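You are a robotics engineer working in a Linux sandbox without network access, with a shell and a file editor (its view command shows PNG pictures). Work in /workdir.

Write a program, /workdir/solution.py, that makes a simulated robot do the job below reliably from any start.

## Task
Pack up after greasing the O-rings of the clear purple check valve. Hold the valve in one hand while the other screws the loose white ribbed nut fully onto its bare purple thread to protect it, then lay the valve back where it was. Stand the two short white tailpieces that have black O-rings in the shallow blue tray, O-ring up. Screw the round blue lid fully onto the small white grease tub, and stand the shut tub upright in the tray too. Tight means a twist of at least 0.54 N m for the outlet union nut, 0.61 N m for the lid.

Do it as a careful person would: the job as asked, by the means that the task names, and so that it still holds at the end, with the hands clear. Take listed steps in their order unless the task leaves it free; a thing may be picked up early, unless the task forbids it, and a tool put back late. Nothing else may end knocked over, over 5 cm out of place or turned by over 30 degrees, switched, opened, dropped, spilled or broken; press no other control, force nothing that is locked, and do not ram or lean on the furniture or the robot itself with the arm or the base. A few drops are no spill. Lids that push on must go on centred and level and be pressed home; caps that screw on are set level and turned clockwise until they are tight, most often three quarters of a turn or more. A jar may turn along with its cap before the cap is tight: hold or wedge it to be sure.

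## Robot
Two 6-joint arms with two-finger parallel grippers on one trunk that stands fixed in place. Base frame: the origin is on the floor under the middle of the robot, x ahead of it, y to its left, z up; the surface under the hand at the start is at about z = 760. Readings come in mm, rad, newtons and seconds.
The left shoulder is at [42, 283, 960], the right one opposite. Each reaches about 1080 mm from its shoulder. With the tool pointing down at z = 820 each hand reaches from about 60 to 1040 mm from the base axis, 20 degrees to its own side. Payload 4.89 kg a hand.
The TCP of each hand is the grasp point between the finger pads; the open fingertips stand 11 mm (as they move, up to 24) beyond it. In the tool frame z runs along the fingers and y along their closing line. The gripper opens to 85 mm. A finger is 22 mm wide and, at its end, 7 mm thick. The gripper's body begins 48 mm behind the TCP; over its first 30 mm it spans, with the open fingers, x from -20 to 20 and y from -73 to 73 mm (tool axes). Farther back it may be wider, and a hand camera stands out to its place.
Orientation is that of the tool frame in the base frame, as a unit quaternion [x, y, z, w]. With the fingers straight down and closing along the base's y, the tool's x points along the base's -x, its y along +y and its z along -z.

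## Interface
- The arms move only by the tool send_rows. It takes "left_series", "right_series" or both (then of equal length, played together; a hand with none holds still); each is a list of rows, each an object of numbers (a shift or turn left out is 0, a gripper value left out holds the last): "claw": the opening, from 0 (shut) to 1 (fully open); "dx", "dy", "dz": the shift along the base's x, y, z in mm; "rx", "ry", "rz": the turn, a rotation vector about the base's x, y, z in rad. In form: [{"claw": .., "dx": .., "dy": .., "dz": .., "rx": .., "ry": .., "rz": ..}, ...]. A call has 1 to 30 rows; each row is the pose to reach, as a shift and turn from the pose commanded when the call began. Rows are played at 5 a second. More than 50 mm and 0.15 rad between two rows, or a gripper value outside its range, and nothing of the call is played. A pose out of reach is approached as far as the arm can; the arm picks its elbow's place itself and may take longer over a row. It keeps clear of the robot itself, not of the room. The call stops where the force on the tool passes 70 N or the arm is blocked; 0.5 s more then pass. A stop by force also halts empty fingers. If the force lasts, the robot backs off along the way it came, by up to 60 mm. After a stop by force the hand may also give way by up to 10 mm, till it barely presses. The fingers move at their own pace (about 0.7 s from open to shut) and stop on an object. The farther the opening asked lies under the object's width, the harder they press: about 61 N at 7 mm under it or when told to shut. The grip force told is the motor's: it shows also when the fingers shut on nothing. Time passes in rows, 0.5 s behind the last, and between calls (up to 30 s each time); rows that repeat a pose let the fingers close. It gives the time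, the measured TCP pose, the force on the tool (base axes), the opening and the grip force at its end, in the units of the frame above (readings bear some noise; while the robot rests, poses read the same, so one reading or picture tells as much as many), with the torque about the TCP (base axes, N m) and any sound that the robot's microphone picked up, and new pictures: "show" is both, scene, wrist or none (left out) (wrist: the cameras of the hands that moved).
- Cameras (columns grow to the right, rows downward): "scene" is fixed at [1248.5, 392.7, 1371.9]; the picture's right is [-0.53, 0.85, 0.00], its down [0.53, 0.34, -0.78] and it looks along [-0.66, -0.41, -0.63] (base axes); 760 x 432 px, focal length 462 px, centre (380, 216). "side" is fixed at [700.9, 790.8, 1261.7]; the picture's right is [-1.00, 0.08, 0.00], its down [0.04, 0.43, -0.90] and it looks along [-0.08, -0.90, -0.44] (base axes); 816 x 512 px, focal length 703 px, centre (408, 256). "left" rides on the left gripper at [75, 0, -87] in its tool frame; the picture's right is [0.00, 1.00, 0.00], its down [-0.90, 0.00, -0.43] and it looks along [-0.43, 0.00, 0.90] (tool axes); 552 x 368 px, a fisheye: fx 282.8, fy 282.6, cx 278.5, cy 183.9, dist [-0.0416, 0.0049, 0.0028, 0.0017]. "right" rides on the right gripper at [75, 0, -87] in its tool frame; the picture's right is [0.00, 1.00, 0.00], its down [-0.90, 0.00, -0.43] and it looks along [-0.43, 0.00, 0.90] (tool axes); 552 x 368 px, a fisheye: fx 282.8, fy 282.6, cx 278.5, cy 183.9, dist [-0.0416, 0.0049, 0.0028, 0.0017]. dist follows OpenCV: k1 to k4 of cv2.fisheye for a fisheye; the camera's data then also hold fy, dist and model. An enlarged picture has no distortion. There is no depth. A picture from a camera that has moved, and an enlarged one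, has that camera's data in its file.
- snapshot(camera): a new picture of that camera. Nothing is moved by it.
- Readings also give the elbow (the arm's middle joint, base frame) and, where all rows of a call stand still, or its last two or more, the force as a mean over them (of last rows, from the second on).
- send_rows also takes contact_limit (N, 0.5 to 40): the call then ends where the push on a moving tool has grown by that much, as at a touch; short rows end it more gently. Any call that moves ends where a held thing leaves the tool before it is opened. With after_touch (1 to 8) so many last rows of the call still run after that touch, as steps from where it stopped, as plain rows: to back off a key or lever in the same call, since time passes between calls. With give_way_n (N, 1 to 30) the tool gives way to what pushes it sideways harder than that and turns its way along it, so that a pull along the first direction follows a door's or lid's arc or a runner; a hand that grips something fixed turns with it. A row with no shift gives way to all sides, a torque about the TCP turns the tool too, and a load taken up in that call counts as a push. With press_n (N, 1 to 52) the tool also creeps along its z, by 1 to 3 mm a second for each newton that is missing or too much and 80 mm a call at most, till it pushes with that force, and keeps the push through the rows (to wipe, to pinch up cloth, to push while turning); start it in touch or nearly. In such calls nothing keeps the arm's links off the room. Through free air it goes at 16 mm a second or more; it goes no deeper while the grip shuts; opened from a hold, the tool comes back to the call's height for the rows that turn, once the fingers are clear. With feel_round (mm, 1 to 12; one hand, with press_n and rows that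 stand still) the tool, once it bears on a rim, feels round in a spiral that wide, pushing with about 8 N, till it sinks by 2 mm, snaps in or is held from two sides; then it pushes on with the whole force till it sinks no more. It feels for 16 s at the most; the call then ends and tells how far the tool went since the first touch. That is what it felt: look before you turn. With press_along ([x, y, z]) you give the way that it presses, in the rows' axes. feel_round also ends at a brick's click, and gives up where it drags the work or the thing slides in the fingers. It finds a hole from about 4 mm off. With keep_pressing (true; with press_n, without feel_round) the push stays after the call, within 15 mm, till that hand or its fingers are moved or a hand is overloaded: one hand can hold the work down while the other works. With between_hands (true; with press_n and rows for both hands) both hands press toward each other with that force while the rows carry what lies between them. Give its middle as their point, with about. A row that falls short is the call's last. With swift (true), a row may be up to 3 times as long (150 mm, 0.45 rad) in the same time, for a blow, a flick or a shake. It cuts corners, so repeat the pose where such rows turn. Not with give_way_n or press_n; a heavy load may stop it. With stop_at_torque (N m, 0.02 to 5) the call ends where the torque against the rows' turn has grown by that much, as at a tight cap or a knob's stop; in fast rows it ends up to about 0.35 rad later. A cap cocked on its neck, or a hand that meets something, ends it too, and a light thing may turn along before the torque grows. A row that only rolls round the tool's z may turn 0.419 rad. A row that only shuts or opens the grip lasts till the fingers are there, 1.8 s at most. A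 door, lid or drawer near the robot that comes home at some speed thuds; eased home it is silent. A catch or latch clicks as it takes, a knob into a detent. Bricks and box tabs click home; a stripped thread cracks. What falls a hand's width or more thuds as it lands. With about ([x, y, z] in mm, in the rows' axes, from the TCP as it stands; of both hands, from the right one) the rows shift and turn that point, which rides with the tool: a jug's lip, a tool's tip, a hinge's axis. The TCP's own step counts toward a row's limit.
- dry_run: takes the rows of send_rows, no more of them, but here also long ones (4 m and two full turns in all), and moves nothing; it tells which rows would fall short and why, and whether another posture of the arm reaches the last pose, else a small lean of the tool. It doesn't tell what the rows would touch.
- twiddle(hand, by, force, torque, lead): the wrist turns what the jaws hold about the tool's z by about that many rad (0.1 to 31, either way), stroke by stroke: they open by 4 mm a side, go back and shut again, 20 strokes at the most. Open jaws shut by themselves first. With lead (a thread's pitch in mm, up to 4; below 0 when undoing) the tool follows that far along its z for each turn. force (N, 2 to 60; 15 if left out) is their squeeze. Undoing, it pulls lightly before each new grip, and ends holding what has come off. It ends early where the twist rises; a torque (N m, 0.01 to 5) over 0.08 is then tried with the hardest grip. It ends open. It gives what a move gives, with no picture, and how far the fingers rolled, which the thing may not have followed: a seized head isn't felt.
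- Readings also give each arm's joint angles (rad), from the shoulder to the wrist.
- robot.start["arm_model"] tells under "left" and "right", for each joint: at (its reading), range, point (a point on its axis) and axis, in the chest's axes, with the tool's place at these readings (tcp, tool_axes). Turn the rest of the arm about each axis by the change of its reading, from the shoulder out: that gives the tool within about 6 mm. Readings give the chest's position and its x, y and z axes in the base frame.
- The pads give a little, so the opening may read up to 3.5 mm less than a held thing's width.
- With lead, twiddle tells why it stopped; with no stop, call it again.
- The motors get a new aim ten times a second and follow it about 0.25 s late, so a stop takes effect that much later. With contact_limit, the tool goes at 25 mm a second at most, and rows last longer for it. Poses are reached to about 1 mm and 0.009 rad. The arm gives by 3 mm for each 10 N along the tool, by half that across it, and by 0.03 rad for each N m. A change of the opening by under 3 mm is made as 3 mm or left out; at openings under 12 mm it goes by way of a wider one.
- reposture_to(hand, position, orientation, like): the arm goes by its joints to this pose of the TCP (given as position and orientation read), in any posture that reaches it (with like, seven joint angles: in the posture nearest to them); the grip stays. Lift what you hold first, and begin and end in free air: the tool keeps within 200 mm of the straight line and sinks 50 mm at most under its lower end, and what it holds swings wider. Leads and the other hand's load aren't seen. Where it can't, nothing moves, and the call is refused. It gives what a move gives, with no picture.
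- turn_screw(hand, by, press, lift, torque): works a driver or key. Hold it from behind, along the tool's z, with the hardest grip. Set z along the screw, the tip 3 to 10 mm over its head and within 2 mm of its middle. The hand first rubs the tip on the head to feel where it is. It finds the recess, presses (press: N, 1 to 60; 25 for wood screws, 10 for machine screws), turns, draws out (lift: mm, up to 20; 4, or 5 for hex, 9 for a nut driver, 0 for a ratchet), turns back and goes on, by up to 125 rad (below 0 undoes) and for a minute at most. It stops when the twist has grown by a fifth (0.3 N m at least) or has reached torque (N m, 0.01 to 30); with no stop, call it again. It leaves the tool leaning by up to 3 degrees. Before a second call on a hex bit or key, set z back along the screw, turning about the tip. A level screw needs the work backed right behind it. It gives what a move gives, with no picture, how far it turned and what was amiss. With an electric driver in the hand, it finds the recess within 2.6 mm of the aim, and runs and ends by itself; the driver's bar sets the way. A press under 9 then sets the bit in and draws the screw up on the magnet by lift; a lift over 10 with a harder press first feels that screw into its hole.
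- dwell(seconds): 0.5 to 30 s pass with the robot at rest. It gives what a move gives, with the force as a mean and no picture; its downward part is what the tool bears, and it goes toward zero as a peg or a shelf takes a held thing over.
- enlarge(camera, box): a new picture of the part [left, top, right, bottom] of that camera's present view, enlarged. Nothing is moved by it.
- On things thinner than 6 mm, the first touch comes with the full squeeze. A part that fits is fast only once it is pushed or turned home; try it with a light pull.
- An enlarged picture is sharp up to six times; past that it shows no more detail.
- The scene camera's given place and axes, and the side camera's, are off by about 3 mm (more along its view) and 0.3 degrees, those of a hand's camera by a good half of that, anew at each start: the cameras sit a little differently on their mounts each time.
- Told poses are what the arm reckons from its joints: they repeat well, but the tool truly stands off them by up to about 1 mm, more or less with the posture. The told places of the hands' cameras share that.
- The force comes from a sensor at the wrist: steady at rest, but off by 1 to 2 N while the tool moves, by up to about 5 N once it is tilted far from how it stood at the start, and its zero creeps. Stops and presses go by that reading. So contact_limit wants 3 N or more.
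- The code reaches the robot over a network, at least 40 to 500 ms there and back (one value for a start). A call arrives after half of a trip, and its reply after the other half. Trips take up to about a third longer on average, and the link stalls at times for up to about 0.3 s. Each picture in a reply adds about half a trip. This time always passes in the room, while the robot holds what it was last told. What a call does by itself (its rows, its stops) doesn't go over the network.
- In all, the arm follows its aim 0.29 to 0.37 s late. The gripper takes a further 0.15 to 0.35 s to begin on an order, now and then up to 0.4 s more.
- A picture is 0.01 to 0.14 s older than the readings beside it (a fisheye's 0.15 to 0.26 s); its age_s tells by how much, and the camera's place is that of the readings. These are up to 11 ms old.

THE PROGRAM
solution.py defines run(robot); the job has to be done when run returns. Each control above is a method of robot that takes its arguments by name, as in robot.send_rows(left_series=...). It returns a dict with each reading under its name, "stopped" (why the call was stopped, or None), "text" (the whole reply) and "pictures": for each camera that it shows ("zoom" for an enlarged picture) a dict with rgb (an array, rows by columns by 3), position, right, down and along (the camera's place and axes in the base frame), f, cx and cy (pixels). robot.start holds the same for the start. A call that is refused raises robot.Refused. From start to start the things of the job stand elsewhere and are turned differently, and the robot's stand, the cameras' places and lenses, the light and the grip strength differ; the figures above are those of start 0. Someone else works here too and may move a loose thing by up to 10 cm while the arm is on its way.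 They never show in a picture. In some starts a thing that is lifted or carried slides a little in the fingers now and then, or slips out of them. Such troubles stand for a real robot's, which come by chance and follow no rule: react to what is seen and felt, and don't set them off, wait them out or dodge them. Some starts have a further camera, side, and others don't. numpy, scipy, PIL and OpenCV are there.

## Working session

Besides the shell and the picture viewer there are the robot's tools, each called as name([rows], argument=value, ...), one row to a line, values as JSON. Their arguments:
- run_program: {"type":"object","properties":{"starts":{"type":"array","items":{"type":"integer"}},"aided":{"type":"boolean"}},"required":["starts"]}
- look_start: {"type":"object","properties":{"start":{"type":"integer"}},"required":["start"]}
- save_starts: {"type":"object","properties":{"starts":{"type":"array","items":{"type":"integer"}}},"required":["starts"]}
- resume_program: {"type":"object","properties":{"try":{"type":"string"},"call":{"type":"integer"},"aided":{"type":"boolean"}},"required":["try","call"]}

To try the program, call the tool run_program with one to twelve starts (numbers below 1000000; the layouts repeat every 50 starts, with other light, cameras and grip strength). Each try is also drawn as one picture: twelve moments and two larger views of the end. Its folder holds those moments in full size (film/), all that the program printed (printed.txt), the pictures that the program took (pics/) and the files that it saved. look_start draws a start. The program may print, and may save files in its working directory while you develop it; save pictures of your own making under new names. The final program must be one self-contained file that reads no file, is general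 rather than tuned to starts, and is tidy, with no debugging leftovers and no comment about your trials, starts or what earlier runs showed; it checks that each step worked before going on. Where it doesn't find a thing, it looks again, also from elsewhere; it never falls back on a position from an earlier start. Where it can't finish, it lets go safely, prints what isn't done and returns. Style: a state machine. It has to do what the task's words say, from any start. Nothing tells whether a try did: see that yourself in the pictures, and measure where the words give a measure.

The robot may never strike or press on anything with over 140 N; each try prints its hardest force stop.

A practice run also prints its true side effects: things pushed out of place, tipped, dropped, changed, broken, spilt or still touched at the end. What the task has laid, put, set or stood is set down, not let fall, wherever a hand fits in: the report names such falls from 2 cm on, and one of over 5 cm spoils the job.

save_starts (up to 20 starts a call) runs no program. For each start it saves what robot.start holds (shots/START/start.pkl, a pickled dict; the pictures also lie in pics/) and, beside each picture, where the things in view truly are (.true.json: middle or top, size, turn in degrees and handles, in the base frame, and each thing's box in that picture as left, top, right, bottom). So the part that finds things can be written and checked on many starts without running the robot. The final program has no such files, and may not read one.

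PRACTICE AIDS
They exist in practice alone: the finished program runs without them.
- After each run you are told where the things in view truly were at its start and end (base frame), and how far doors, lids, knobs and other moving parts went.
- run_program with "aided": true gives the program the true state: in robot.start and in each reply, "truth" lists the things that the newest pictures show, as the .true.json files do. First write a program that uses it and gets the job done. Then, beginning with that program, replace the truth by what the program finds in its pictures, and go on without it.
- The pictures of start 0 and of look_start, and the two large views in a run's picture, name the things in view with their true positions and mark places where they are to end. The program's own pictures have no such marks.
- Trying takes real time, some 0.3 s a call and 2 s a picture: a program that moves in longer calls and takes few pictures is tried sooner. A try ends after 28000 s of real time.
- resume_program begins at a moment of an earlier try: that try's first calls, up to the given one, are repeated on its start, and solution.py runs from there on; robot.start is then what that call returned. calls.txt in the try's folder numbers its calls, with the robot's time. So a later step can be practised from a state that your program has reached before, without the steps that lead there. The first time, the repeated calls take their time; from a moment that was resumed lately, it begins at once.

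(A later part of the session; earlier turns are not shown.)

run_program(starts=[1,2,3,4,5,6,7,8], aided=true)

```text
start 1: the program ran to its end; ended at 272 s after 116 calls; force stops 0; side effects: valve/inlet tail is still touched; picture: runs/009_start1/film.png
truly, at the start (base frame, mm): clear check valve middle [691.0, -54.0, 791.0], turned 111.0 degrees; outlet tailpiece middle [820.0, -184.0, 776.0], turned 45.0 degrees; parts tray top [955.0, 68.0, 764.0], turned 100.0 degrees; inlet tailpiece middle [707.0, 99.0, 776.0], turned 45.0 degrees; grease tub middle [429.0, 9.0, 781.0], turned -29.0 degrees; lid middle [587.0, 120.0, 767.0], turned 45.0 degrees; inlet union nut middle [634.0, -76.0, 791.0], turned -69.0 degrees; inlet o-ring middle [707.0, 99.0, 791.0], turned 45.0 degrees; outlet o-ring middle [820.0, -184.0, 791.0], turned 45.0 degrees; desk sign back leaf middle [756.0, 212.0, 807.0], turned to 0.0 degrees (shut -20.0, open 0.0); red desk sign middle [766.0, 194.0, 807.0], turned 29.0 degrees; outlet union nut middle [863.0, -85.0, 774.0], turned 45.0 degrees
truly, at the end (base frame, mm): clear check valve middle [692.0, -58.0, 791.0], turned 111.0 degrees; outlet tailpiece middle [820.0, -184.0, 776.0], turned 45.0 degrees; parts tray top [955.0, 68.0, 764.0], turned 100.0 degrees; inlet tailpiece middle [919.0, 115.0, 828.0], turned 32.0 degrees; grease tub middle [429.0, 9.0, 781.0], turned -29.0 degrees; inlet o-ring middle [919.0, 115.0, 843.0], turned 32.0 degrees; blue parts tray middle [955.0, 68.0, 770.0], turned 100.0 degrees; red desk sign middle [766.0, 194.0, 807.0], turned 29.0 degrees; wooden dowel middle [955.0, 283.0, 764.0], turned 51.0 degrees; desk sign back leaf middle [756.0, 212.0, 807.0],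 turned to 0.0 degrees (shut -20.0, open 0.0); outlet union nut middle [749.0, -36.0, 791.0], turned 111.0 degrees; long pipe stub middle [892.0, 396.0, 777.0], turned -134.0 degrees; outlet o-ring middle [820.0, -184.0, 791.0], turned 45.0 degrees; lid middle [587.0, 120.0, 767.0], turned 45.0 degrees; inlet union nut middle [635.0, -80.0, 791.0], turned -69.0 degrees; gauge needle middle [892.0, 523.0, 876.0], turned to -0.0 degrees (shut 0.0, open 240.0)
truly, parts that move: desk sign back leaf turns from -20 (shut) to 0 (open) degrees: 0 at the start, 0 to 0 on the way, 0 at the end; gauge needle turns from 0 (shut) to 240 (open) degrees: -0 at the start, -0 to -0 on the way, -0 at the end; valve flap turns from 0 (shut) to 50 (open) degrees: -0 at the start, -0 to -0 on the way, -0 at the end
stow: the tailpiece did not come to rest where it should
END t 272.1 calls 116 cpu 20.3

start 2: the program ran to its end; ended at 277 s after 113 calls; force stops 0; side effects: valve/inlet tail is still touched; picture: runs/009_start2/film.png
truly, at the start (base frame, mm): clear check valve middle [655.0, -89.0, 791.0], turned 111.0 degrees; outlet tailpiece middle [785.0, -219.0, 776.0], turned 45.0 degrees; parts tray top [881.0, 34.0, 764.0], turned -43.0 degrees; inlet tailpiece middle [672.0, 63.0, 776.0], turned 45.0 degrees; grease tub middle [408.0, 12.0, 781.0], turned -31.0 degrees; desk sign back leaf middle [721.0, 177.0, 807.0], turned to 0.0 degrees (shut -20.0, open 0.0); red desk sign middle [731.0, 159.0, 807.0], turned 29.0 degrees; inlet o-ring middle [672.0, 63.0, 791.0], turned 45.0 degrees; lid middle [552.0, 85.0, 767.0], turned 45.0 degrees; long pipe stub middle [856.0, 361.0, 777.0], turned -134.0 degrees; inlet union nut middle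 [598.0, -111.0, 791.0], turned -69.0 degrees; wooden dowel middle [919.0, 247.0, 764.0], turned 51.0 degrees; outlet o-ring middle [785.0, -219.0, 791.0], turned 45.0 degrees; blue parts tray middle [881.0, 34.0, 770.0], turned -43.0 degrees; tester bleed button middle [932.0, 496.0, 840.0], slid to -0.0 (shut 0.0, open 4.0); leak tester middle [911.0, 504.0, 835.0], turned 45.0 degrees
truly, at the end (base frame, mm): clear check valve middle [647.0, -90.0, 791.0], turned 111.0 degrees; outlet tailpiece middle [785.0, -219.0, 776.0], turned 45.0 degrees; parts tray top [881.0, 34.0, 764.0], turned -43.0 degrees; inlet tailpiece middle [671.0, 64.0, 805.0], turned 45.0 degrees; grease tub middle [408.0, 12.0, 781.0], turned -31.0 degrees; inlet o-ring middle [671.0, 64.0, 820.0], turned 45.0 degrees; red desk sign middle [731.0, 159.0, 807.0], turned 29.0 degrees; desk sign back leaf middle [721.0, 177.0, 807.0], turned to 0.0 degrees (shut -20.0, open 0.0); lid middle [552.0, 85.0, 767.0], turned 45.0 degrees; outlet union nut middle [704.0, -69.0, 791.0], turned 111.0 degrees; inlet union nut middle [590.0, -112.0, 792.0], turned -69.0 degrees; blue parts tray middle [881.0, 34.0, 770.0], turned -43.0 degrees; outlet o-ring middle [785.0, -219.0, 791.0], turned 45.0 degrees; wooden dowel middle [919.0, 247.0, 764.0], turned 51.0 degrees; long pipe stub middle [856.0, 361.0, 777.0], turned -134.0 degrees
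truly, parts that move: desk sign back leaf turns from -20 (shut) to 0 (open) degrees: 0 at the start, 0 to 0 on the way, 0 at the end; tester bleed button slides from 0 (shut) to 4 (open) mm: -0 at the start, -0 to -0 on the way, -0 at the end; gauge needle turns from 0 (shut) to 240 (open) degrees: -0 at the start, -0 to -0 on the way, -0 at the end; valve flap turns from 0 (shut) to 50 (open) degrees: -0 at the start, -0 to -0 on the way, -0 at the end
stow: the left hand cannot reach [870.  96. 931.]
END t 276.4 calls 113 cpu 21.7

start 3: the program ran to its end; ended at 431 s after 223 calls; force stops 0; side effects: none; picture: runs/009_start3/film.png
truly, at the start (base frame, mm): clear check valve middle [691.0, -54.0, 791.0], turned 111.0 degrees; outlet tailpiece middle [820.0, -184.0, 776.0], turned 45.0 degrees; parts tray top [938.0, 42.0, 764.0], turned -83.0 degrees; inlet tailpiece middle [707.0, 99.0, 776.0], turned 45.0 degrees; grease tub middle [634.0, 205.0, 781.0], turned 132.0 degrees; inlet union nut middle [634.0, -76.0, 791.0], turned -69.0 degrees; desk sign back leaf middle [756.0, 212.0, 807.0], turned to 0.0 degrees (shut -20.0, open 0.0); lid middle [587.0, 120.0, 767.0], turned 45.0 degrees; red desk sign middle [766.0, 194.0, 807.0], turned 29.0 degrees; outlet o-ring middle [820.0, -184.0, 791.0], turned 45.0 degrees; inlet o-ring middle [707.0, 99.0, 791.0], turned 45.0 degrees; outlet union nut middle [863.0, -85.0, 774.0], turned 45.0 degrees
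truly, at the end (base frame, mm): clear check valve middle [695.0, -54.0, 791.0], turned 111.0 degrees; outlet tailpiece middle [906.0, 89.0, 780.0], turned 75.0 degrees; parts tray top [938.0, 42.0, 764.0], turned -83.0 degrees; inlet tailpiece middle [961.0, 61.0, 780.0], turned 95.0 degrees; grease tub middle [928.0, -2.0, 785.0], turned -26.0 degrees; desk sign back leaf middle [756.0, 212.0, 807.0], turned to 0.0 degrees (shut -20.0, open 0.0); inlet union nut middle [638.0, -76.0, 791.0], turned -69.0 degrees; red desk sign middle [766.0, 194.0, 807.0], turned 29.0 degrees
truly, parts that move: desk sign back leaf turns from -20 (shut) to 0 (open) degrees: 0 at the start, 0 to 0 on the way, 0 at the end; gauge needle turns from 0 (shut) to 240 (open) degrees: -0 at the start, -0 to -0 on the way, -0 at the end; valve flap turns from 0 (shut) to 50 (open) degrees: -0 at the start, -0 to -0 on the way, -0 at the end
END t 430.7 calls 223 cpu 32.9

start 4: the program ran to its end; ended at 511 s after 231 calls; force stops 0; side effects: none; picture: runs/009_start4/film.png
truly, at the start (base frame, mm): clear check valve middle [726.0, -19.0, 791.0], turned 111.0 degrees; outlet tailpiece middle [856.0, -149.0, 776.0], turned 45.0 degrees; parts tray top [973.0, 89.0, 764.0], turned -168.0 degrees; inlet tailpiece middle [742.0, 134.0, 776.0], turned 45.0 degrees; grease tub middle [542.0, -11.0, 781.0], turned -113.0 degrees; outlet o-ring middle [856.0, -149.0, 791.0], turned 45.0 degrees; inlet union nut middle [669.0, -40.0, 791.0], turned -69.0 degrees; desk sign back leaf middle [792.0, 247.0, 807.0], turned to 0.0 degrees (shut -20.0, open 0.0); red desk sign middle [802.0, 230.0, 807.0], turned 29.0 degrees; inlet o-ring middle [742.0, 134.0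, 791.0], turned 45.0 degrees; lid middle [622.0, 155.0, 767.0], turned 45.0 degrees; outlet union nut middle [898.0, -50.0, 774.0], turned 45.0 degrees; long pipe stub middle [927.0, 432.0, 777.0], turned -134.0 degrees
truly, at the end (base frame, mm): clear check valve middle [720.0, -25.0, 791.0], turned 112.0 degrees; outlet tailpiece middle [955.0, 59.0, 780.0], turned 37.0 degrees; parts tray top [973.0, 89.0, 764.0], turned -168.0 degrees; inlet tailpiece middle [916.0, 104.0, 780.0], turned 55.0 degrees; grease tub middle [1005.0, 110.0, 785.0], turned 135.0 degrees; desk sign back leaf middle [792.0, 247.0, 807.0], turned to 0.0 degrees (shut -20.0, open 0.0); red desk sign middle [802.0, 230.0, 807.0], turned 29.0 degrees; inlet union nut middle [663.0, -48.0, 791.0], turned -68.0 degrees
truly, parts that move: desk sign back leaf turns from -20 (shut) to 0 (open) degrees: 0 at the start, 0 to 0 on the way, 0 at the end; valve flap turns from 0 (shut) to 50 (open) degrees: -0 at the start, -0 to -0 on the way, -0 at the end
END t 511.1 calls 231 cpu 25.7

start 5: the program ran to its end; ended at 531 s after 218 calls; force stops 0; side effects: none; picture: runs/009_start5/film.png
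truly, at the start (base frame, mm): clear check valve middle [691.0, -54.0, 791.0], turned 111.0 degrees; outlet tailpiece middle [820.0, -184.0, 776.0], turned 45.0 degrees; parts tray top [965.0, 58.0, 764.0], turned 161.0 degrees; inlet tailpiece middle [707.0, 99.0, 776.0], turned 45.0 degrees; grease tub middle [339.0, 3.0, 781.0], turned -48.0 degrees; desk sign back leaf middle [756.0, 212.0, 807.0], turned to 0.0 degrees (shut -20.0, open 0.0); red desk sign middle [766.0, 194.0, 807.0], turned 29.0 degrees; inlet o-ring middle [707.0, 99.0, 791.0], turned 45.0 degrees; outlet o-ring middle [820.0, -184.0, 791.0], turned 45.0 degrees; lid middle [587.0, 120.0, 767.0], turned 45.0 degrees; inlet union nut middle [634.0, -76.0, 791.0], turned -69.0 degrees; long pipe stub middle [892.0, 396.0, 777.0], turned -134.0 degrees; wooden dowel middle [955.0, 283.0, 764.0], turned 51.0 degrees; outlet union nut middle [863.0, -85.0, 774.0], turned 45.0 degrees; tester bleed button middle [967.0, 532.0, 840.0], slid to -0.0 (shut 0.0, open 4.0)
truly, at the end (base frame, mm): clear check valve middle [692.0, -55.0, 791.0], turned 111.0 degrees; outlet tailpiece middle [922.0, 101.0, 780.0], turned 74.0 degrees; parts tray top [965.0, 58.0, 764.0], turned 161.0 degrees; inlet tailpiece middle [927.0, 47.0, 780.0], turned -99.0 degrees; grease tub middle [998.0, 60.0, 785.0], turned -126.0 degrees; desk sign back leaf middle [756.0, 212.0, 807.0], turned to 0.0 degrees (shut -20.0, open 0.0); inlet union nut middle [635.0, -77.0, 791.0], turned -69.0 degrees; red desk sign middle [766.0, 194.0, 807.0], turned 29.0 degrees
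truly, parts that move: desk sign back leaf turns from -20 (shut) to 0 (open) degrees: 0 at the start, 0 to 0 on the way, 0 at the end; tester bleed button slides from 0 (shut) to 4 (open) mm: -0 at the start, -0 to -0 on the way, -0 at the end; gauge needle turns from 0 (shut) to 240 (open) degrees: -0 at the start, -0 to -0 on the way, -0 at the end; valve flap turns from 0 (shut) to 50 (open) degrees: -0 at the start, -0 to -0 on the way, -0 at the end
END t 530.5 calls 218 cpu 32.7

start 6: the program ran to its end; ended at 387 s after 186 calls; force stops 0; side effects: grease/cap is still touched; picture: runs/009_start6/film.png
truly, at the start (base frame, mm): clear check valve middle [762.0, -54.0, 791.0], turned 111.0 degrees; outlet tailpiece middle [891.0, -184.0, 776.0], turned 45.0 degrees; parts tray top [1032.0, 46.0, 764.0], turned -17.0 degrees; inlet tailpiece middle [778.0, 99.0, 776.0], turned 45.0 degrees; grease tub middle [483.0, -19.0, 781.0], turned 116.0 degrees; lid middle [658.0, 120.0, 767.0], turned 45.0 degrees; desk sign back leaf middle [827.0, 212.0, 807.0], turned to 0.0 degrees (shut -20.0, open 0.0); red desk sign middle [837.0, 194.0, 807.0], turned 29.0 degrees; inlet union nut middle [704.0, -76.0, 791.0], turned -69.0 degrees; inlet o-ring middle [778.0, 99.0, 791.0], turned 45.0 degrees; outlet o-ring middle [891.0, -184.0, 791.0], turned 45.0 degrees
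truly, at the end (base frame, mm): clear check valve middle [766.0, -59.0, 791.0], turned 111.0 degrees; outlet tailpiece middle [987.0, 95.0, 780.0], turned 95.0 degrees; parts tray top [1032.0, 46.0, 764.0], turned -17.0 degrees; inlet tailpiece middle [975.0, 36.0, 780.0], turned 36.0 degrees; grease tub middle [610.0, 31.0, 1000.0], turned -39.0 degrees; lid middle [610.0, 31.0, 1018.0], turned -78.0 degrees; inlet union nut middle [709.0, -81.0, 791.0], turned -69.0 degrees; outlet union nut middle [823.0, -38.0, 792.0], turned 111.0 degrees; red desk sign middle [837.0, 194.0, 807.0], turned 29.0 degrees; desk sign back leaf middle [827.0, 212.0, 807.0], turned to 0.0 degrees (shut -20.0, open 0.0); inlet o-ring middle [975.0, 36.0, 795.0], turned 36.0 degrees
truly, parts that move: desk sign back leaf turns from -20 (shut) to 0 (open) degrees: 0 at the start, 0 to 0 on the way, 0 at the end; valve flap turns from 0 (shut) to 50 (open) degrees: -0 at the start, -0 to -0 on the way, -0 at the end
hold_tub: the right hand cannot reach [486. -55. 990.]
END t 387.4 calls 186 cpu 29.9

start 7: the program ran to its end; ended at 454 s after 243 calls; force stops 0; side effects: none; picture: runs/009_start7/film.png
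truly, at the start (base frame, mm): clear check valve middle [655.0, -89.0, 791.0], turned 111.0 degrees; outlet tailpiece middle [785.0, -219.0, 776.0], turned 45.0 degrees; parts tray top [912.0, 44.0, 764.0], turned -128.0 degrees; inlet tailpiece middle [672.0, 63.0, 776.0], turned 45.0 degrees; grease tub middle [482.0, 133.0, 781.0], turned 51.0 degrees; desk sign back leaf middle [721.0, 177.0, 807.0], turned to 0.0 degrees (shut -20.0, open 0.0); inlet union nut middle [598.0, -111.0, 791.0], turned -69.0 degrees; red desk sign middle [731.0, 159.0, 807.0], turned 29.0 degrees; lid middle [552.0, 85.0, 767.0], turned 45.0 degrees; inlet o-ring middle [672.0, 63.0, 791.0], turned 45.0 degrees; outlet o-ring middle [785.0, -219.0, 791.0], turned 45.0 degrees; long pipe stub middle [856.0, 361.0, 777.0], turned -134.0 degrees; wooden dowel middle [919.0, 247.0, 764.0], turned 51.0 degrees; outlet union nut middle [827.0, -120.0, 774.0], turned 45.0 degrees; leak tester middle [911.0, 504.0, 835.0], turned 45.0 degrees; tester bleed button middle [932.0, 496.0, 840.0], slid to -0.0 (shut 0.0, open 4.0)
truly, at the end (base frame, mm): clear check valve middle [660.0, -96.0, 791.0], turned 111.0 degrees; outlet tailpiece middle [921.0, 17.0, 780.0], turned 65.0 degrees; parts tray top [912.0, 44.0, 764.0], turned -128.0 degrees; inlet tailpiece middle [862.0, 19.0, 780.0], turned 85.0 degrees; grease tub middle [925.0, 87.0, 785.0], turned -77.0 degrees; inlet union nut middle [603.0, -118.0, 791.0], turned -69.0 degrees; desk sign back leaf middle [721.0, 177.0, 807.0], turned to 0.0 degrees (shut -20.0, open 0.0); red desk sign middle [731.0, 159.0, 807.0], turned 29.0 degrees; outlet union nut middle [718.0, -73.0, 791.0], turned 111.0 degrees; gauge needle middle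 [856.0, 487.0, 876.0], turned to -0.0 degrees (shut 0.0, open 240.0)
truly, parts that move: desk sign back leaf turns from -20 (shut) to 0 (open) degrees: 0 at the start, 0 to 0 on the way, 0 at the end; tester bleed button slides from 0 (shut) to 4 (open) mm: -0 at the start, -0 to -0 on the way, -0 at the end; gauge needle turns from 0 (shut) to 240 (open) degrees: -0 at the start, -0 to -0 on the way, -0 at the end; valve flap turns from 0 (shut) to 50 (open) degrees: -0 at the start, -0 to -0 on the way, -0 at the end
END t 453.9 calls 243 cpu 27.4

start 8: the program ran to its end; ended at 458 s after 220 calls; force stops 0; side effects: none; picture: runs/009_start8/film.png
truly, at the start (base frame, mm): clear check valve middle [655.0, -89.0, 791.0], turned 111.0 degrees; outlet tailpiece middle [785.0, -219.0, 776.0], turned 45.0 degrees; parts tray top [895.0, 37.0, 764.0], turned 92.0 degrees; inlet tailpiece middle [672.0, 64.0, 776.0], turned 45.0 degrees; grease tub middle [341.0, 27.0, 781.0], turned -118.0 degrees; inlet union nut middle [598.0, -111.0, 791.0], turned -69.0 degrees; outlet o-ring middle [785.0, -219.0, 791.0], turned 45.0 degrees; desk sign back leaf middle [721.0, 177.0, 807.0], turned to 0.0 degrees (shut -20.0, open 0.0); red desk sign middle [731.0, 159.0, 807.0], turned 29.0 degrees; outlet union nut middle [827.0, -120.0, 774.0], turned 45.0 degrees; inlet o-ring middle [672.0, 64.0, 791.0], turned 45.0 degrees; lid middle [552.0, 85.0, 767.0], turned 45.0 degrees; long pipe stub middle [856.0, 361.0, 777.0], turned -134.0 degrees
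truly, at the end (base frame, mm): clear check valve middle [652.0, -90.0, 791.0], turned 111.0 degrees; outlet tailpiece middle [872.0, -15.0, 780.0], turned 5.0 degrees; parts tray top [895.0, 37.0, 764.0], turned 92.0 degrees; inlet tailpiece middle [921.0, 19.0, 780.0], turned 5.0 degrees; grease tub middle [880.0, 78.0, 785.0], turned 113.0 degrees; inlet union nut middle [595.0, -112.0, 791.0], turned -69.0 degrees; desk sign back leaf middle [721.0, 177.0, 807.0], turned to 0.0 degrees (shut -20.0, open 0.0); red desk sign middle [731.0, 159.0, 807.0], turned 29.0 degrees; outlet union nut middle [709.0, -68.0, 791.0], turned 111.0 degrees; gauge needle middle [856.0, 487.0, 876.0], turned to -0.0 degrees (shut 0.0, open 240.0)
truly, parts that move: desk sign back leaf turns from -20 (shut) to 0 (open) degrees: 0 at the start, 0 to 0 on the way, 0 at the end; tester bleed button slides from 0 (shut) to 4 (open) mm: -0 at the start, -0 to -0 on the way, -0 at the end; gauge needle turns from 0 (shut) to 240 (open) degrees: -0 at the start, -0 to -0 on the way, -0 at the end; valve flap turns from 0 (shut) to 50 (open) degrees: -0 at the start, -0 to -0 on the way, -0 at the end
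END t 457.7 calls 220 cpu 38.6
```

```bash
cd /workdir && wc -l src/*.py && ls runs | tail -20
```

```text
   95 src/a_head.py
  154 src/b_vision.py
  150 src/c_fit.py
  238 src/d_arm.py
  174 src/e_room.py
  194 src/f_bench.py
  340 src/g_job.py
 1345 total
006_start6
006_start9
007_start0
007_start1
007_start2
007_start3
008_start0
008_start1
008_start2
008_start3
008_start4
008_start5
009_start1
009_start2
009_start3
009_start4
009_start5
009_start6
009_start7
009_start8
```

```bash
cd /workdir && cat src/a_head.py src/b_vision.py src/c_fit.py
```

```text
"""Pack up after greasing a check valve's O-rings.

The left hand holds the valve upright while the right screws the loose nut on, and lays it
back. The two tailpieces go into the tray. The left hand screws the lid onto the tub, tightens
it while the right holds the tub, and stands the tub in the tray.

Lengths are in mm, angles in rad, forces in N and torques in N m, all in the base frame.
"""
from collections import namedtuple

import cv2
import numpy as np
from scipy.spatial.transform import Rotation

X, Y, Z = np.eye(3)
TABLE = 760.0
BENCH = (200.0, 1200.0, -500.0, 500.0)      # x and y limits of the area that is searched


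# ---------------------------------------------------------------- geometry

def unit(v):
    return v / np.linalg.norm(v, axis=-1, keepdims=True)


def rot(vector):
    return Rotation.from_rotvec(vector).as_matrix()


def rotvec(matrix):
    return Rotation.from_matrix(matrix).as_rotvec()


def angle(a, b):
    return np.arctan2(np.linalg.norm(np.cross(a, b)), a @ b)


def swing(a, b):
    """The shortest rotation that takes direction a to direction b."""
    normal = np.cross(a, b)
    if np.linalg.norm(normal) < 1e-9:
        normal = np.cross(a, X if abs(a[0]) < 0.9 else Y)
    return rot(unit(normal) * angle(a, b))


def heading(yaw):
    return np.array([np.cos(yaw), np.sin(yaw), 0.0])


def bearing(v):
    return np.arctan2(v[1], v[0])


def level(point, height=0.0):
    """The point moved to that height above the table."""
    return np.array([point[0], point[1], TABLE + height])


def apart(a, b):
    return np.hypot(a[0] - b[0], a[1] - b[1])


def aim(yaw, tilt=0.0, camera_ahead=False):
    """Tool axes whose fingers lean by tilt from straight down toward the heading yaw."""
    axes = rot(Z * yaw) @ rot(-Y * tilt) @ np.diag([-1.0, 1.0, -1.0])
    return axes @ np.diag([-1.0, -1.0, 1.0]) if camera_ahead else axes


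class Pose(namedtuple("Pose", "at axes")):
    """A place and its axes (as columns). A round part's origin is the middle of its foot."""

    @property
    def z(self):
        return self.axes[:, 2]

    def __mul__(self, other):
        return Pose(self.at + self.axes @ other.at, self.axes @ other.axes)

    def inverse(self):
        return Pose(-self.axes.T @ self.at, self.axes.T)

    def place(self, points):
        return self.at + np.asarray(points) @ self.axes.T

    def shifted(self, shift):
        return Pose(self.at + shift, self.axes)

    def turned(self, turn, about):
        return Pose(about + turn @ (self.at - about), turn @ self.axes)


def standing(at, axis=Z):
    return Pose(np.asarray(at, float), swing(Z, axis))


# ---------------------------------------------------------------- pictures

class Camera:
    """A pinhole or fisheye camera; its pose has the picture's right, down and along as axes."""

    def __init__(self, lens, pose=None):
        self.picture = lens
        self.pose = pose or Pose(np.asarray(lens["position"], float),
                                 np.array([lens["right"], lens["down"], lens["along"]], float).T)
        self.eye = self.pose.at
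        self.height, self.width = lens["rgb"].shape[:2]

    def project(self, points):
        c = self.picture
        x, y, z = np.moveaxis((np.asarray(points) - self.eye) @ self.pose.axes, -1, 0)
        if c.get("dist") is None:
            scale = 1.0 / np.maximum(z, 1e-3)
        else:
            r = np.hypot(x, y) + 1e-9
            t = np.minimum(np.arctan2(r, z), 1.5)
            scale = t * np.polyval(np.r_[np.asarray(c["dist"])[::-1], 1.0], t * t) / r
        return np.stack([c["cx"] + c["f"] * x * scale, c["cy"] + c.get("fy", c["f"]) * y * scale], -1)

    def pixels_per_mm(self, points):
        return self.picture["f"] / np.linalg.norm(np.asarray(points) - self.eye, axis=-1)

    def box(self, point, radius):
        """The part of the picture that shows a ball round the point, or None if it is out of sight."""
        size = np.array([self.width, self.height])
        middle, half = self.project(point), max(40.0, radius * self.pixels_per_mm(point))
        low, high = np.maximum(middle - half, 0), np.minimum(middle + half, size)
        return [int(v) for v in (*low, *high)] if np.all(high - low > 30) else None


class View(Camera):
    """A picture, split into layers of log brightness and colour with the colour cast taken out."""

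    def __init__(self, picture, error=0.0):
        pose = Camera(picture).pose
        super().__init__(picture, pose.shifted(-error))
        rgb = np.log(cv2.GaussianBlur(picture["rgb"].astype(np.float32), (0, 0), 0.8) + 10.0)
        light = rgb.mean(axis=2)
        r, g, b = np.moveaxis(rgb - np.median(rgb[light >= np.percentile(light, 65)], axis=0), 2, 0)
        self.layers = {"light": (r + g + b) / 3, "blue": b - r, "yellow": np.minimum(r, g) - b,
                       "purple": np.minimum(r - g + 0.08, (b - g) / 2),
                       "colour": np.maximum(np.maximum(r, g), b) - np.minimum(np.minimum(r, g), b)}

    def sample(self, layer, pixels):
        """The layer at a two-dimensional array of pixels; NaN outside of the picture."""
        pixels = np.clip(pixels, -10, 5000).astype(np.float32)
        return cv2.remap(self.layers[layer], pixels, None, cv2.INTER_LINEAR,
                         borderMode=cv2.BORDER_CONSTANT, borderValue=np.nan)


def grid(area, cell, height):
    x, y = np.meshgrid(np.arange(area[0], area[1], cell), np.arange(area[2], area[3], cell), indexing="ij")
    return np.stack([x, y, np.full_like(x, TABLE + height)], -1)


def around(point, reach):
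    return point[0] - reach, point[0] + reach, point[1] - reach, point[1] + reach


# How a standing part's top face looks: its height, and tests of the form (layer, radius a,
# radius b, none, full), met as layer(b) - layer(a) rises from none to full all round.
PATTERNS = {
    "nut": (29.0, [("light", 18, 25.5, 0.0, 0.25), ("light", 8, 25.5, 0.0, 0.25),
                   ("yellow", 10, 26, -0.07, -0.03), ("blue", 10, 26, -0.2, -0.1)]),
    "tailpiece": (32.0, [("light", 10, 17, 0.0, 0.35), ("light", 21, 17, -0.1, 0.1),
                         ("light", 3, 23.5, 0.0, 0.2), ("blue", 10, 24, -0.2, -0.1)]),
    "open tub": (43.0, [("yellow", 30, 8, 0.0, 0.08), ("yellow", 30, 16, 0.0, 0.05),
                        ("light", 19, 23, -0.04, 0.1)]),
    "lid": (15.0, [("blue", 40, 22, 0.1, 0.5), ("blue", 40, 8, 0.1, 0.5), ("blue", 31, 24, -0.1, 0.3)]),
    "tub": (46.5, [("blue", 40, 22, 0.1, 0.5), ("blue", 40, 8, 0.1, 0.5), ("blue", 31, 24, -0.1, 0.3)]),
}


def spot_round(view, kind, area, cell=2.0, count=4):
    """Places in the area where a part of this kind seems to stand, as (score, pose)."""
    height, tests = PATTERNS[kind]
    margin = int(np.ceil(41 / cell))
    points = grid(np.add(area, margin * cell * np.array([-1, 1, -1, 1])), cell, height)
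    pixels = view.project(points)
    inner = points[margin:-margin, margin:-margin]
    score = np.ones(inner.shape[:2], np.float32)
    for layer, a, b, none, full in tests:
        plane = cv2.GaussianBlur(view.sample(layer, pixels), (3, 3), 0.8 / cell)
        met = np.zeros_like(score)
        for turn in np.arange(16) * np.pi / 8:
            rings = []
            for radius in (a, b):
                i, j = margin + radius / cell * heading(turn)[:2]
                rings.append(cv2.warpAffine(plane, np.array([[1, 0, -j], [0, 1, -i]]), score.shape[::-1]))
            met += np.nan_to_num(np.clip((rings[1] - rings[0] - none) / (full - none), -1, 1)) / 16
        score *= np.maximum(met, 0)
    found = []
    smooth = cv2.GaussianBlur(score, (0, 0), 1.2 / cell)
    for _ in range(count):
        best = np.unravel_index(np.argmax(smooth), score.shape)
        if score[best] < 0.15:
            break
        found.append((float(score[best]), standing(level(inner[best]))))
        smooth[np.linalg.norm(inner - inner[best], axis=2) < 35] = score[best] = 0
    return found


def blobs(view, layer, threshold, area, height, gap):
    """The patches of a colour on a level plane, as the (x, y) of their cells of 2 by 2 mm."""
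    points = grid(area, 2.0, height)
    mask = (np.nan_to_num(view.sample(layer, view.project(points))) > threshold).astype(np.uint8)
    mask = cv2.morphologyEx(mask, cv2.MORPH_OPEN, np.ones((2, 2), np.uint8))
    mask = cv2.morphologyEx(mask, cv2.MORPH_CLOSE, cv2.getStructuringElement(cv2.MORPH_ELLIPSE, (gap, gap)))
    count, labels, stats, _ = cv2.connectedComponentsWithStats(mask)
    return [points[labels == i][:, :2].astype(np.float32) for i in range(1, count) if stats[i, cv2.CC_STAT_AREA] > 300]


def rectangle(cells):
    """Middle, length, width and heading of the smallest rectangle round the cells."""
    middle, (length, width), degrees = cv2.minAreaRect(cells)
    if length < width:
        return middle, width, length, np.radians(degrees + 90)
    return middle, length, width, np.radians(degrees)


def spot_tray(view, area):
    found = []
    for cells in blobs(view, "blue", 0.4, area, 12.0, 3):
        middle, length, width, yaw = rectangle(cells)
        score = np.exp(-((length - 175) / 35) ** 2 - ((width - 125) / 35) ** 2) * min(1, 4 * len(cells) / (length * width))
        found.append((score, Pose(level(middle), rot(Z * yaw))))
    return found


def spot_valve(view, area):
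    """Lying valves; which end is which is left to the outline."""
    found = []
    for cells in blobs(view, "purple", 0.06, area, 30.5, 15):
        middle, length, width, _ = rectangle(cells)
        yaw = bearing(np.linalg.eigh(np.cov(cells.T))[1][:, 1])
        score = np.exp(-((length - 120) / 50) ** 2 - ((width - 62) / 35) ** 2)
        found.append((score, standing(level(middle, 30.5), heading(yaw))))
    return found


def spot(view, kind, area):
    if kind == "tray":
        found = spot_tray(view, area)
    elif kind == "valve":
        found = spot_valve(view, area)
    else:
        found = spot_round(view, kind, area)
    return sorted((f for f in found if f[0] > 0.15), key=lambda f: -f[0])


# ---------------------------------------------------------------- outlines

# An edge of a round part. "face" is a circle on an end face, "rim" the part of an end's border
# that stands out against the background, "flank" the two sides of a cylinder. `more` is the way
# the end faces (+1 or -1), or where the flank ends. `sign` tells whether the layer rises (+1)
# or falls (-1) outward across the edge, or may do either (0).
Edge = namedtuple("Edge", "shape height more radius layer sign")

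OUTLINES = {
    "nut": [Edge("face", 28.5, 1, 22.0, "light", 1)],
    "held nut": [Edge("face", 28.5, 1, 22.05, "light", 0), Edge("rim", 0.0, -1, 30.3, "light", 0),
                 Edge("rim", 28.15, 1, 29.3, "light", -1)],
    "tailpiece": [Edge("face", 32.0, 1, 14.4, "light", 1), Edge("face", 32.0, 1, 19.3, "light", -1),
                  Edge("face", 32.0, 1, 22.3, "light", 1)],
    "open tub": [Edge("face", 43.0, 1, 21.8, "light", 1), Edge("rim", 43.0, 1, 24.3, "light", -1)],
    "lid": [Edge("rim", 14.5, 1, 26.7, "blue", -1), Edge("rim", 0.0, -1, 26.7, "blue", -1),
            Edge("flank", 2.0, 13.0, 26.7, "blue", -1)],
    "tub": [Edge("rim", 46.0, 1, 26.7, "blue", -1), Edge("rim", 31.5, -1, 26.7, "blue", -1)],
    "valve": [Edge("flank", -32.0, 32.0, 30.0, "light", 1), Edge("flank", 46.0, 60.0, 26.2, "light", 1),
              Edge("flank", 37.0, 42.0, 21.0, "light", 1), Edge("flank", -42.0, -37.0, 21.0, "light", 1),
              Edge("rim", 62.0, 1, 25.5, "light", 1)],
    "valve end": [Edge("rim", 60.5, 1, 26.42, "light", 1), Edge("face", 63.0, 1, 16.05, "light", -1),
                  Edge("face", -15.0, 1, 18.1, "light", -1)],
    "tray": [Edge("tray", 20.0, 1, (85.0, 60.0), "blue", -1), Edge("tray", 0.0, -1, (85.0, 60.0), "blue", -1)],
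}

Fit = namedtuple("Fit", "pose support")


def edge_points(edge, eye):
    """Points, tangents and outward normals of what shows of an edge, in the part's axes."""
    if edge.shape == "flank":
        half = np.arccos(min(1.0, edge.radius / np.hypot(eye[0], eye[1])))
        heights = np.arange(edge.height, edge.more + 0.1, 2.5)
        normals = np.repeat([heading(bearing(eye) + half), heading(bearing(eye) - half)], len(heights), axis=0)
        return normals * edge.radius + np.tile(heights, 2)[:, None] * Z, np.tile(Z, (len(normals), 1)), normals
    if edge.shape == "tray":
        normals = np.repeat([X, Y, -X, -Y], 15, axis=0)
        points = (normals + np.cross(Z, normals) * np.tile(np.linspace(-0.8, 0.8, 15), 4)[:, None]) * [*edge.radius, 0]
    else:
        normals = np.array([heading(a) for a in np.arange(60) * np.pi / 30])
        points = normals * edge.radius
    points = points + edge.height * Z
    face_shows = (eye[2] - edge.height) * edge.more > 0
    wall_shows = np.sum(normals * (eye - points), axis=1) > 0
    shows = np.full(len(points), face_shows) if edge.shape == "face" else wall_shows != face_shows
    return points[shows], np.cross(Z, normals)[shows], normals[shows]


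def find_edges(view, kind, pose, reach, hidden):
    """Outline points, their normals in the picture, and how far (mm) along these the edge lies."""
    eye = pose.inverse().place(view.eye)
    step = min(0.25, reach / 8)
    steps = np.arange(-reach - 3 * step, reach + 3.01 * step, step)
    rows = []
    for edge in OUTLINES[kind]:
        points, tangents, normals = edge_points(edge, eye)
        if hidden is not None:
            keep = ~hidden(pose.place(points))
            points, tangents, normals = points[keep], tangents[keep], normals[keep]
        if not len(points):
            continue
        world = pose.place(points)
        pixels = view.project(world)
        across = unit((view.project(pose.place(points + 0.05 * tangents)) - pixels) @ [[0.0, 1.0], [-1.0, 0.0]] + 1e-12)
        across *= np.sign(np.sum(across * (view.project(pose.place(points + 0.05 * normals)) - pixels), axis=1))[:, None]
        scale = view.pixels_per_mm(world)
        profile = view.sample(edge.layer, pixels[:, None] + steps[:, None] * (across * scale[:, None])[:, None])
        slope = cv2.GaussianBlur(np.gradient(profile, step, axis=1), (0, 1), 0.2 / step)
        inside = ~np.isnan(slope[:, len(steps) // 2])
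        slope = np.nan_to_num(np.abs(slope) if edge.sign == 0 else slope * edge.sign)
        peaks = np.zeros_like(slope)
        peaks[:, 1:-1] = np.where((slope[:, 1:-1] >= slope[:, :-2]) & (slope[:, 1:-1] > slope[:, 2:]), slope[:, 1:-1], 0)
        best = np.argmax(np.sqrt(np.maximum(peaks, 0)) * np.exp(-0.5 * (steps / reach) ** 2), axis=1).clip(1, len(steps) - 2)
        before, top, after = (slope[np.arange(len(best)), best + k] for k in (-1, 0, 1))
        offset = steps[best] + step * np.clip(0.5 * (after - before) / (2 * top - before - after + 1e-9), -1, 1)
        offset[peaks[np.arange(len(best)), best] < 0.035] = np.nan
        rows.append((world[inside], across[inside] / scale[inside, None], offset[inside]))
    return [np.concatenate(column) for column in zip(*rows)]


def fit(view, kind, guess, play, frame=np.eye(3), reach=5.0, hidden=None, close=0.6):
    """Move the part from the guess till its outline lies on the picture's edges.

    play: how far it is likely to be off, along and about the axes of frame. The support is
    the share of the outline that has an edge closer than `close`.
    """
    play = np.asarray(play, float)
    change = np.zeros(6)

    def posed(c):
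        return Pose(guess.at + frame @ c[:3], rot(frame @ c[3:]) @ guess.axes)

    for width in np.geomspace(reach, 1.5 * close, 6):
        pose = posed(change)
        world, across, offset = find_edges(view, kind, pose, width, hidden)
        seen = ~np.isnan(offset)
        if seen.sum() < 15:
            return Fit(guess, 0.0)
        world, across, offset = world[seen], across[seen], offset[seen]
        moves = [np.tile(axis, (len(world), 1)) for axis in frame.T] + [np.cross(axis, world - pose.at) for axis in frame.T]
        pixels = view.project(world)
        slopes = np.stack([np.sum((view.project(world + 1e-3 * m) - pixels) * across, axis=1) / 1e-3 for m in moves], 1) * play
        step = np.zeros(6)
        for _ in range(6):
            weight = 20.0 / len(offset) / (0.15 * width) ** 2 / (1 + ((offset - slopes @ step) / (0.4 * width)) ** 2) ** 2
            step = np.linalg.solve(slopes.T @ (slopes * weight[:, None]) + np.eye(6),
                                   slopes.T @ (weight * offset) - change / np.maximum(play, 1e-9))
        change = change + step * play
    pose = posed(change)
    offset = find_edges(view, kind, pose, 2.5 * close, hidden)[2]
    return Fit(pose, float(np.sum(np.abs(np.nan_to_num(offset, nan=9.0)) < close) / max(len(offset), 30)))


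def purple_share(view, valve, start, end):
    """How much of the valve's near side is purple between two places along its axis."""
    eye = valve.inverse().place(view.eye)
    points = [[22.0 * heading(bearing(eye) + a) + s * Z for a in np.linspace(-0.8, 0.8, 9)]
              for s in np.linspace(start, end, 7)]
    return float(np.mean(np.nan_to_num(view.sample("purple", view.project(valve.place(points)))) > 0.06))


def measure(view, kind, guess):
    """Fit a thing that rests on the table, or in the tray, near the guess."""
    if kind == "tray":
        return fit(view, kind, guess, [10, 10, 1, 0, 0, 0.1], reach=14.0, close=1.2)
    if kind != "valve":
        return fit(view, kind, guess, [6, 6, 2, 0, 0, 0], reach=4.0)
    fits = []
    for way in (guess.z, -guess.z):
        for back in np.arange(-24.0, 33.0, 8.0):
            pose, support = fit(view, kind, standing(guess.at - back * way, way), [8, 8, 1, 0, 0, 0.15], close=1.0)
            ends = purple_share(view, pose, 48, 60) - purple_share(view, pose, -72, -54)
            fits.append(Fit(pose, support * np.clip(0.3 + ends, 0, 1)))
    return max(fits, key=lambda f: f.support)


def measure_held(view, kind, guess, tool_axes):
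    """Fit a thing between the fingers, which may have slid and tipped along their pads."""
    best = Fit(guess, 0.0)
    slides = sorted(((x, z) for x in range(-8, 9, 4) for z in range(-12, 13, 4)), key=lambda slide: np.hypot(*slide))
    for tip in (0.0, 0.08, -0.08, 0.2, -0.2):
        for x, z in slides:
            moved = guess.turned(rot(tool_axes[:, 1] * tip), guess.at).shifted(tool_axes @ [x, 0, z])
            best = max(best, fit(view, kind, moved, [3, 2, 3, 0.008, 0.06, 0.008], tool_axes, 3.0), key=lambda f: f.support)
            if best.support > 0.88:
                return best
    return best
```

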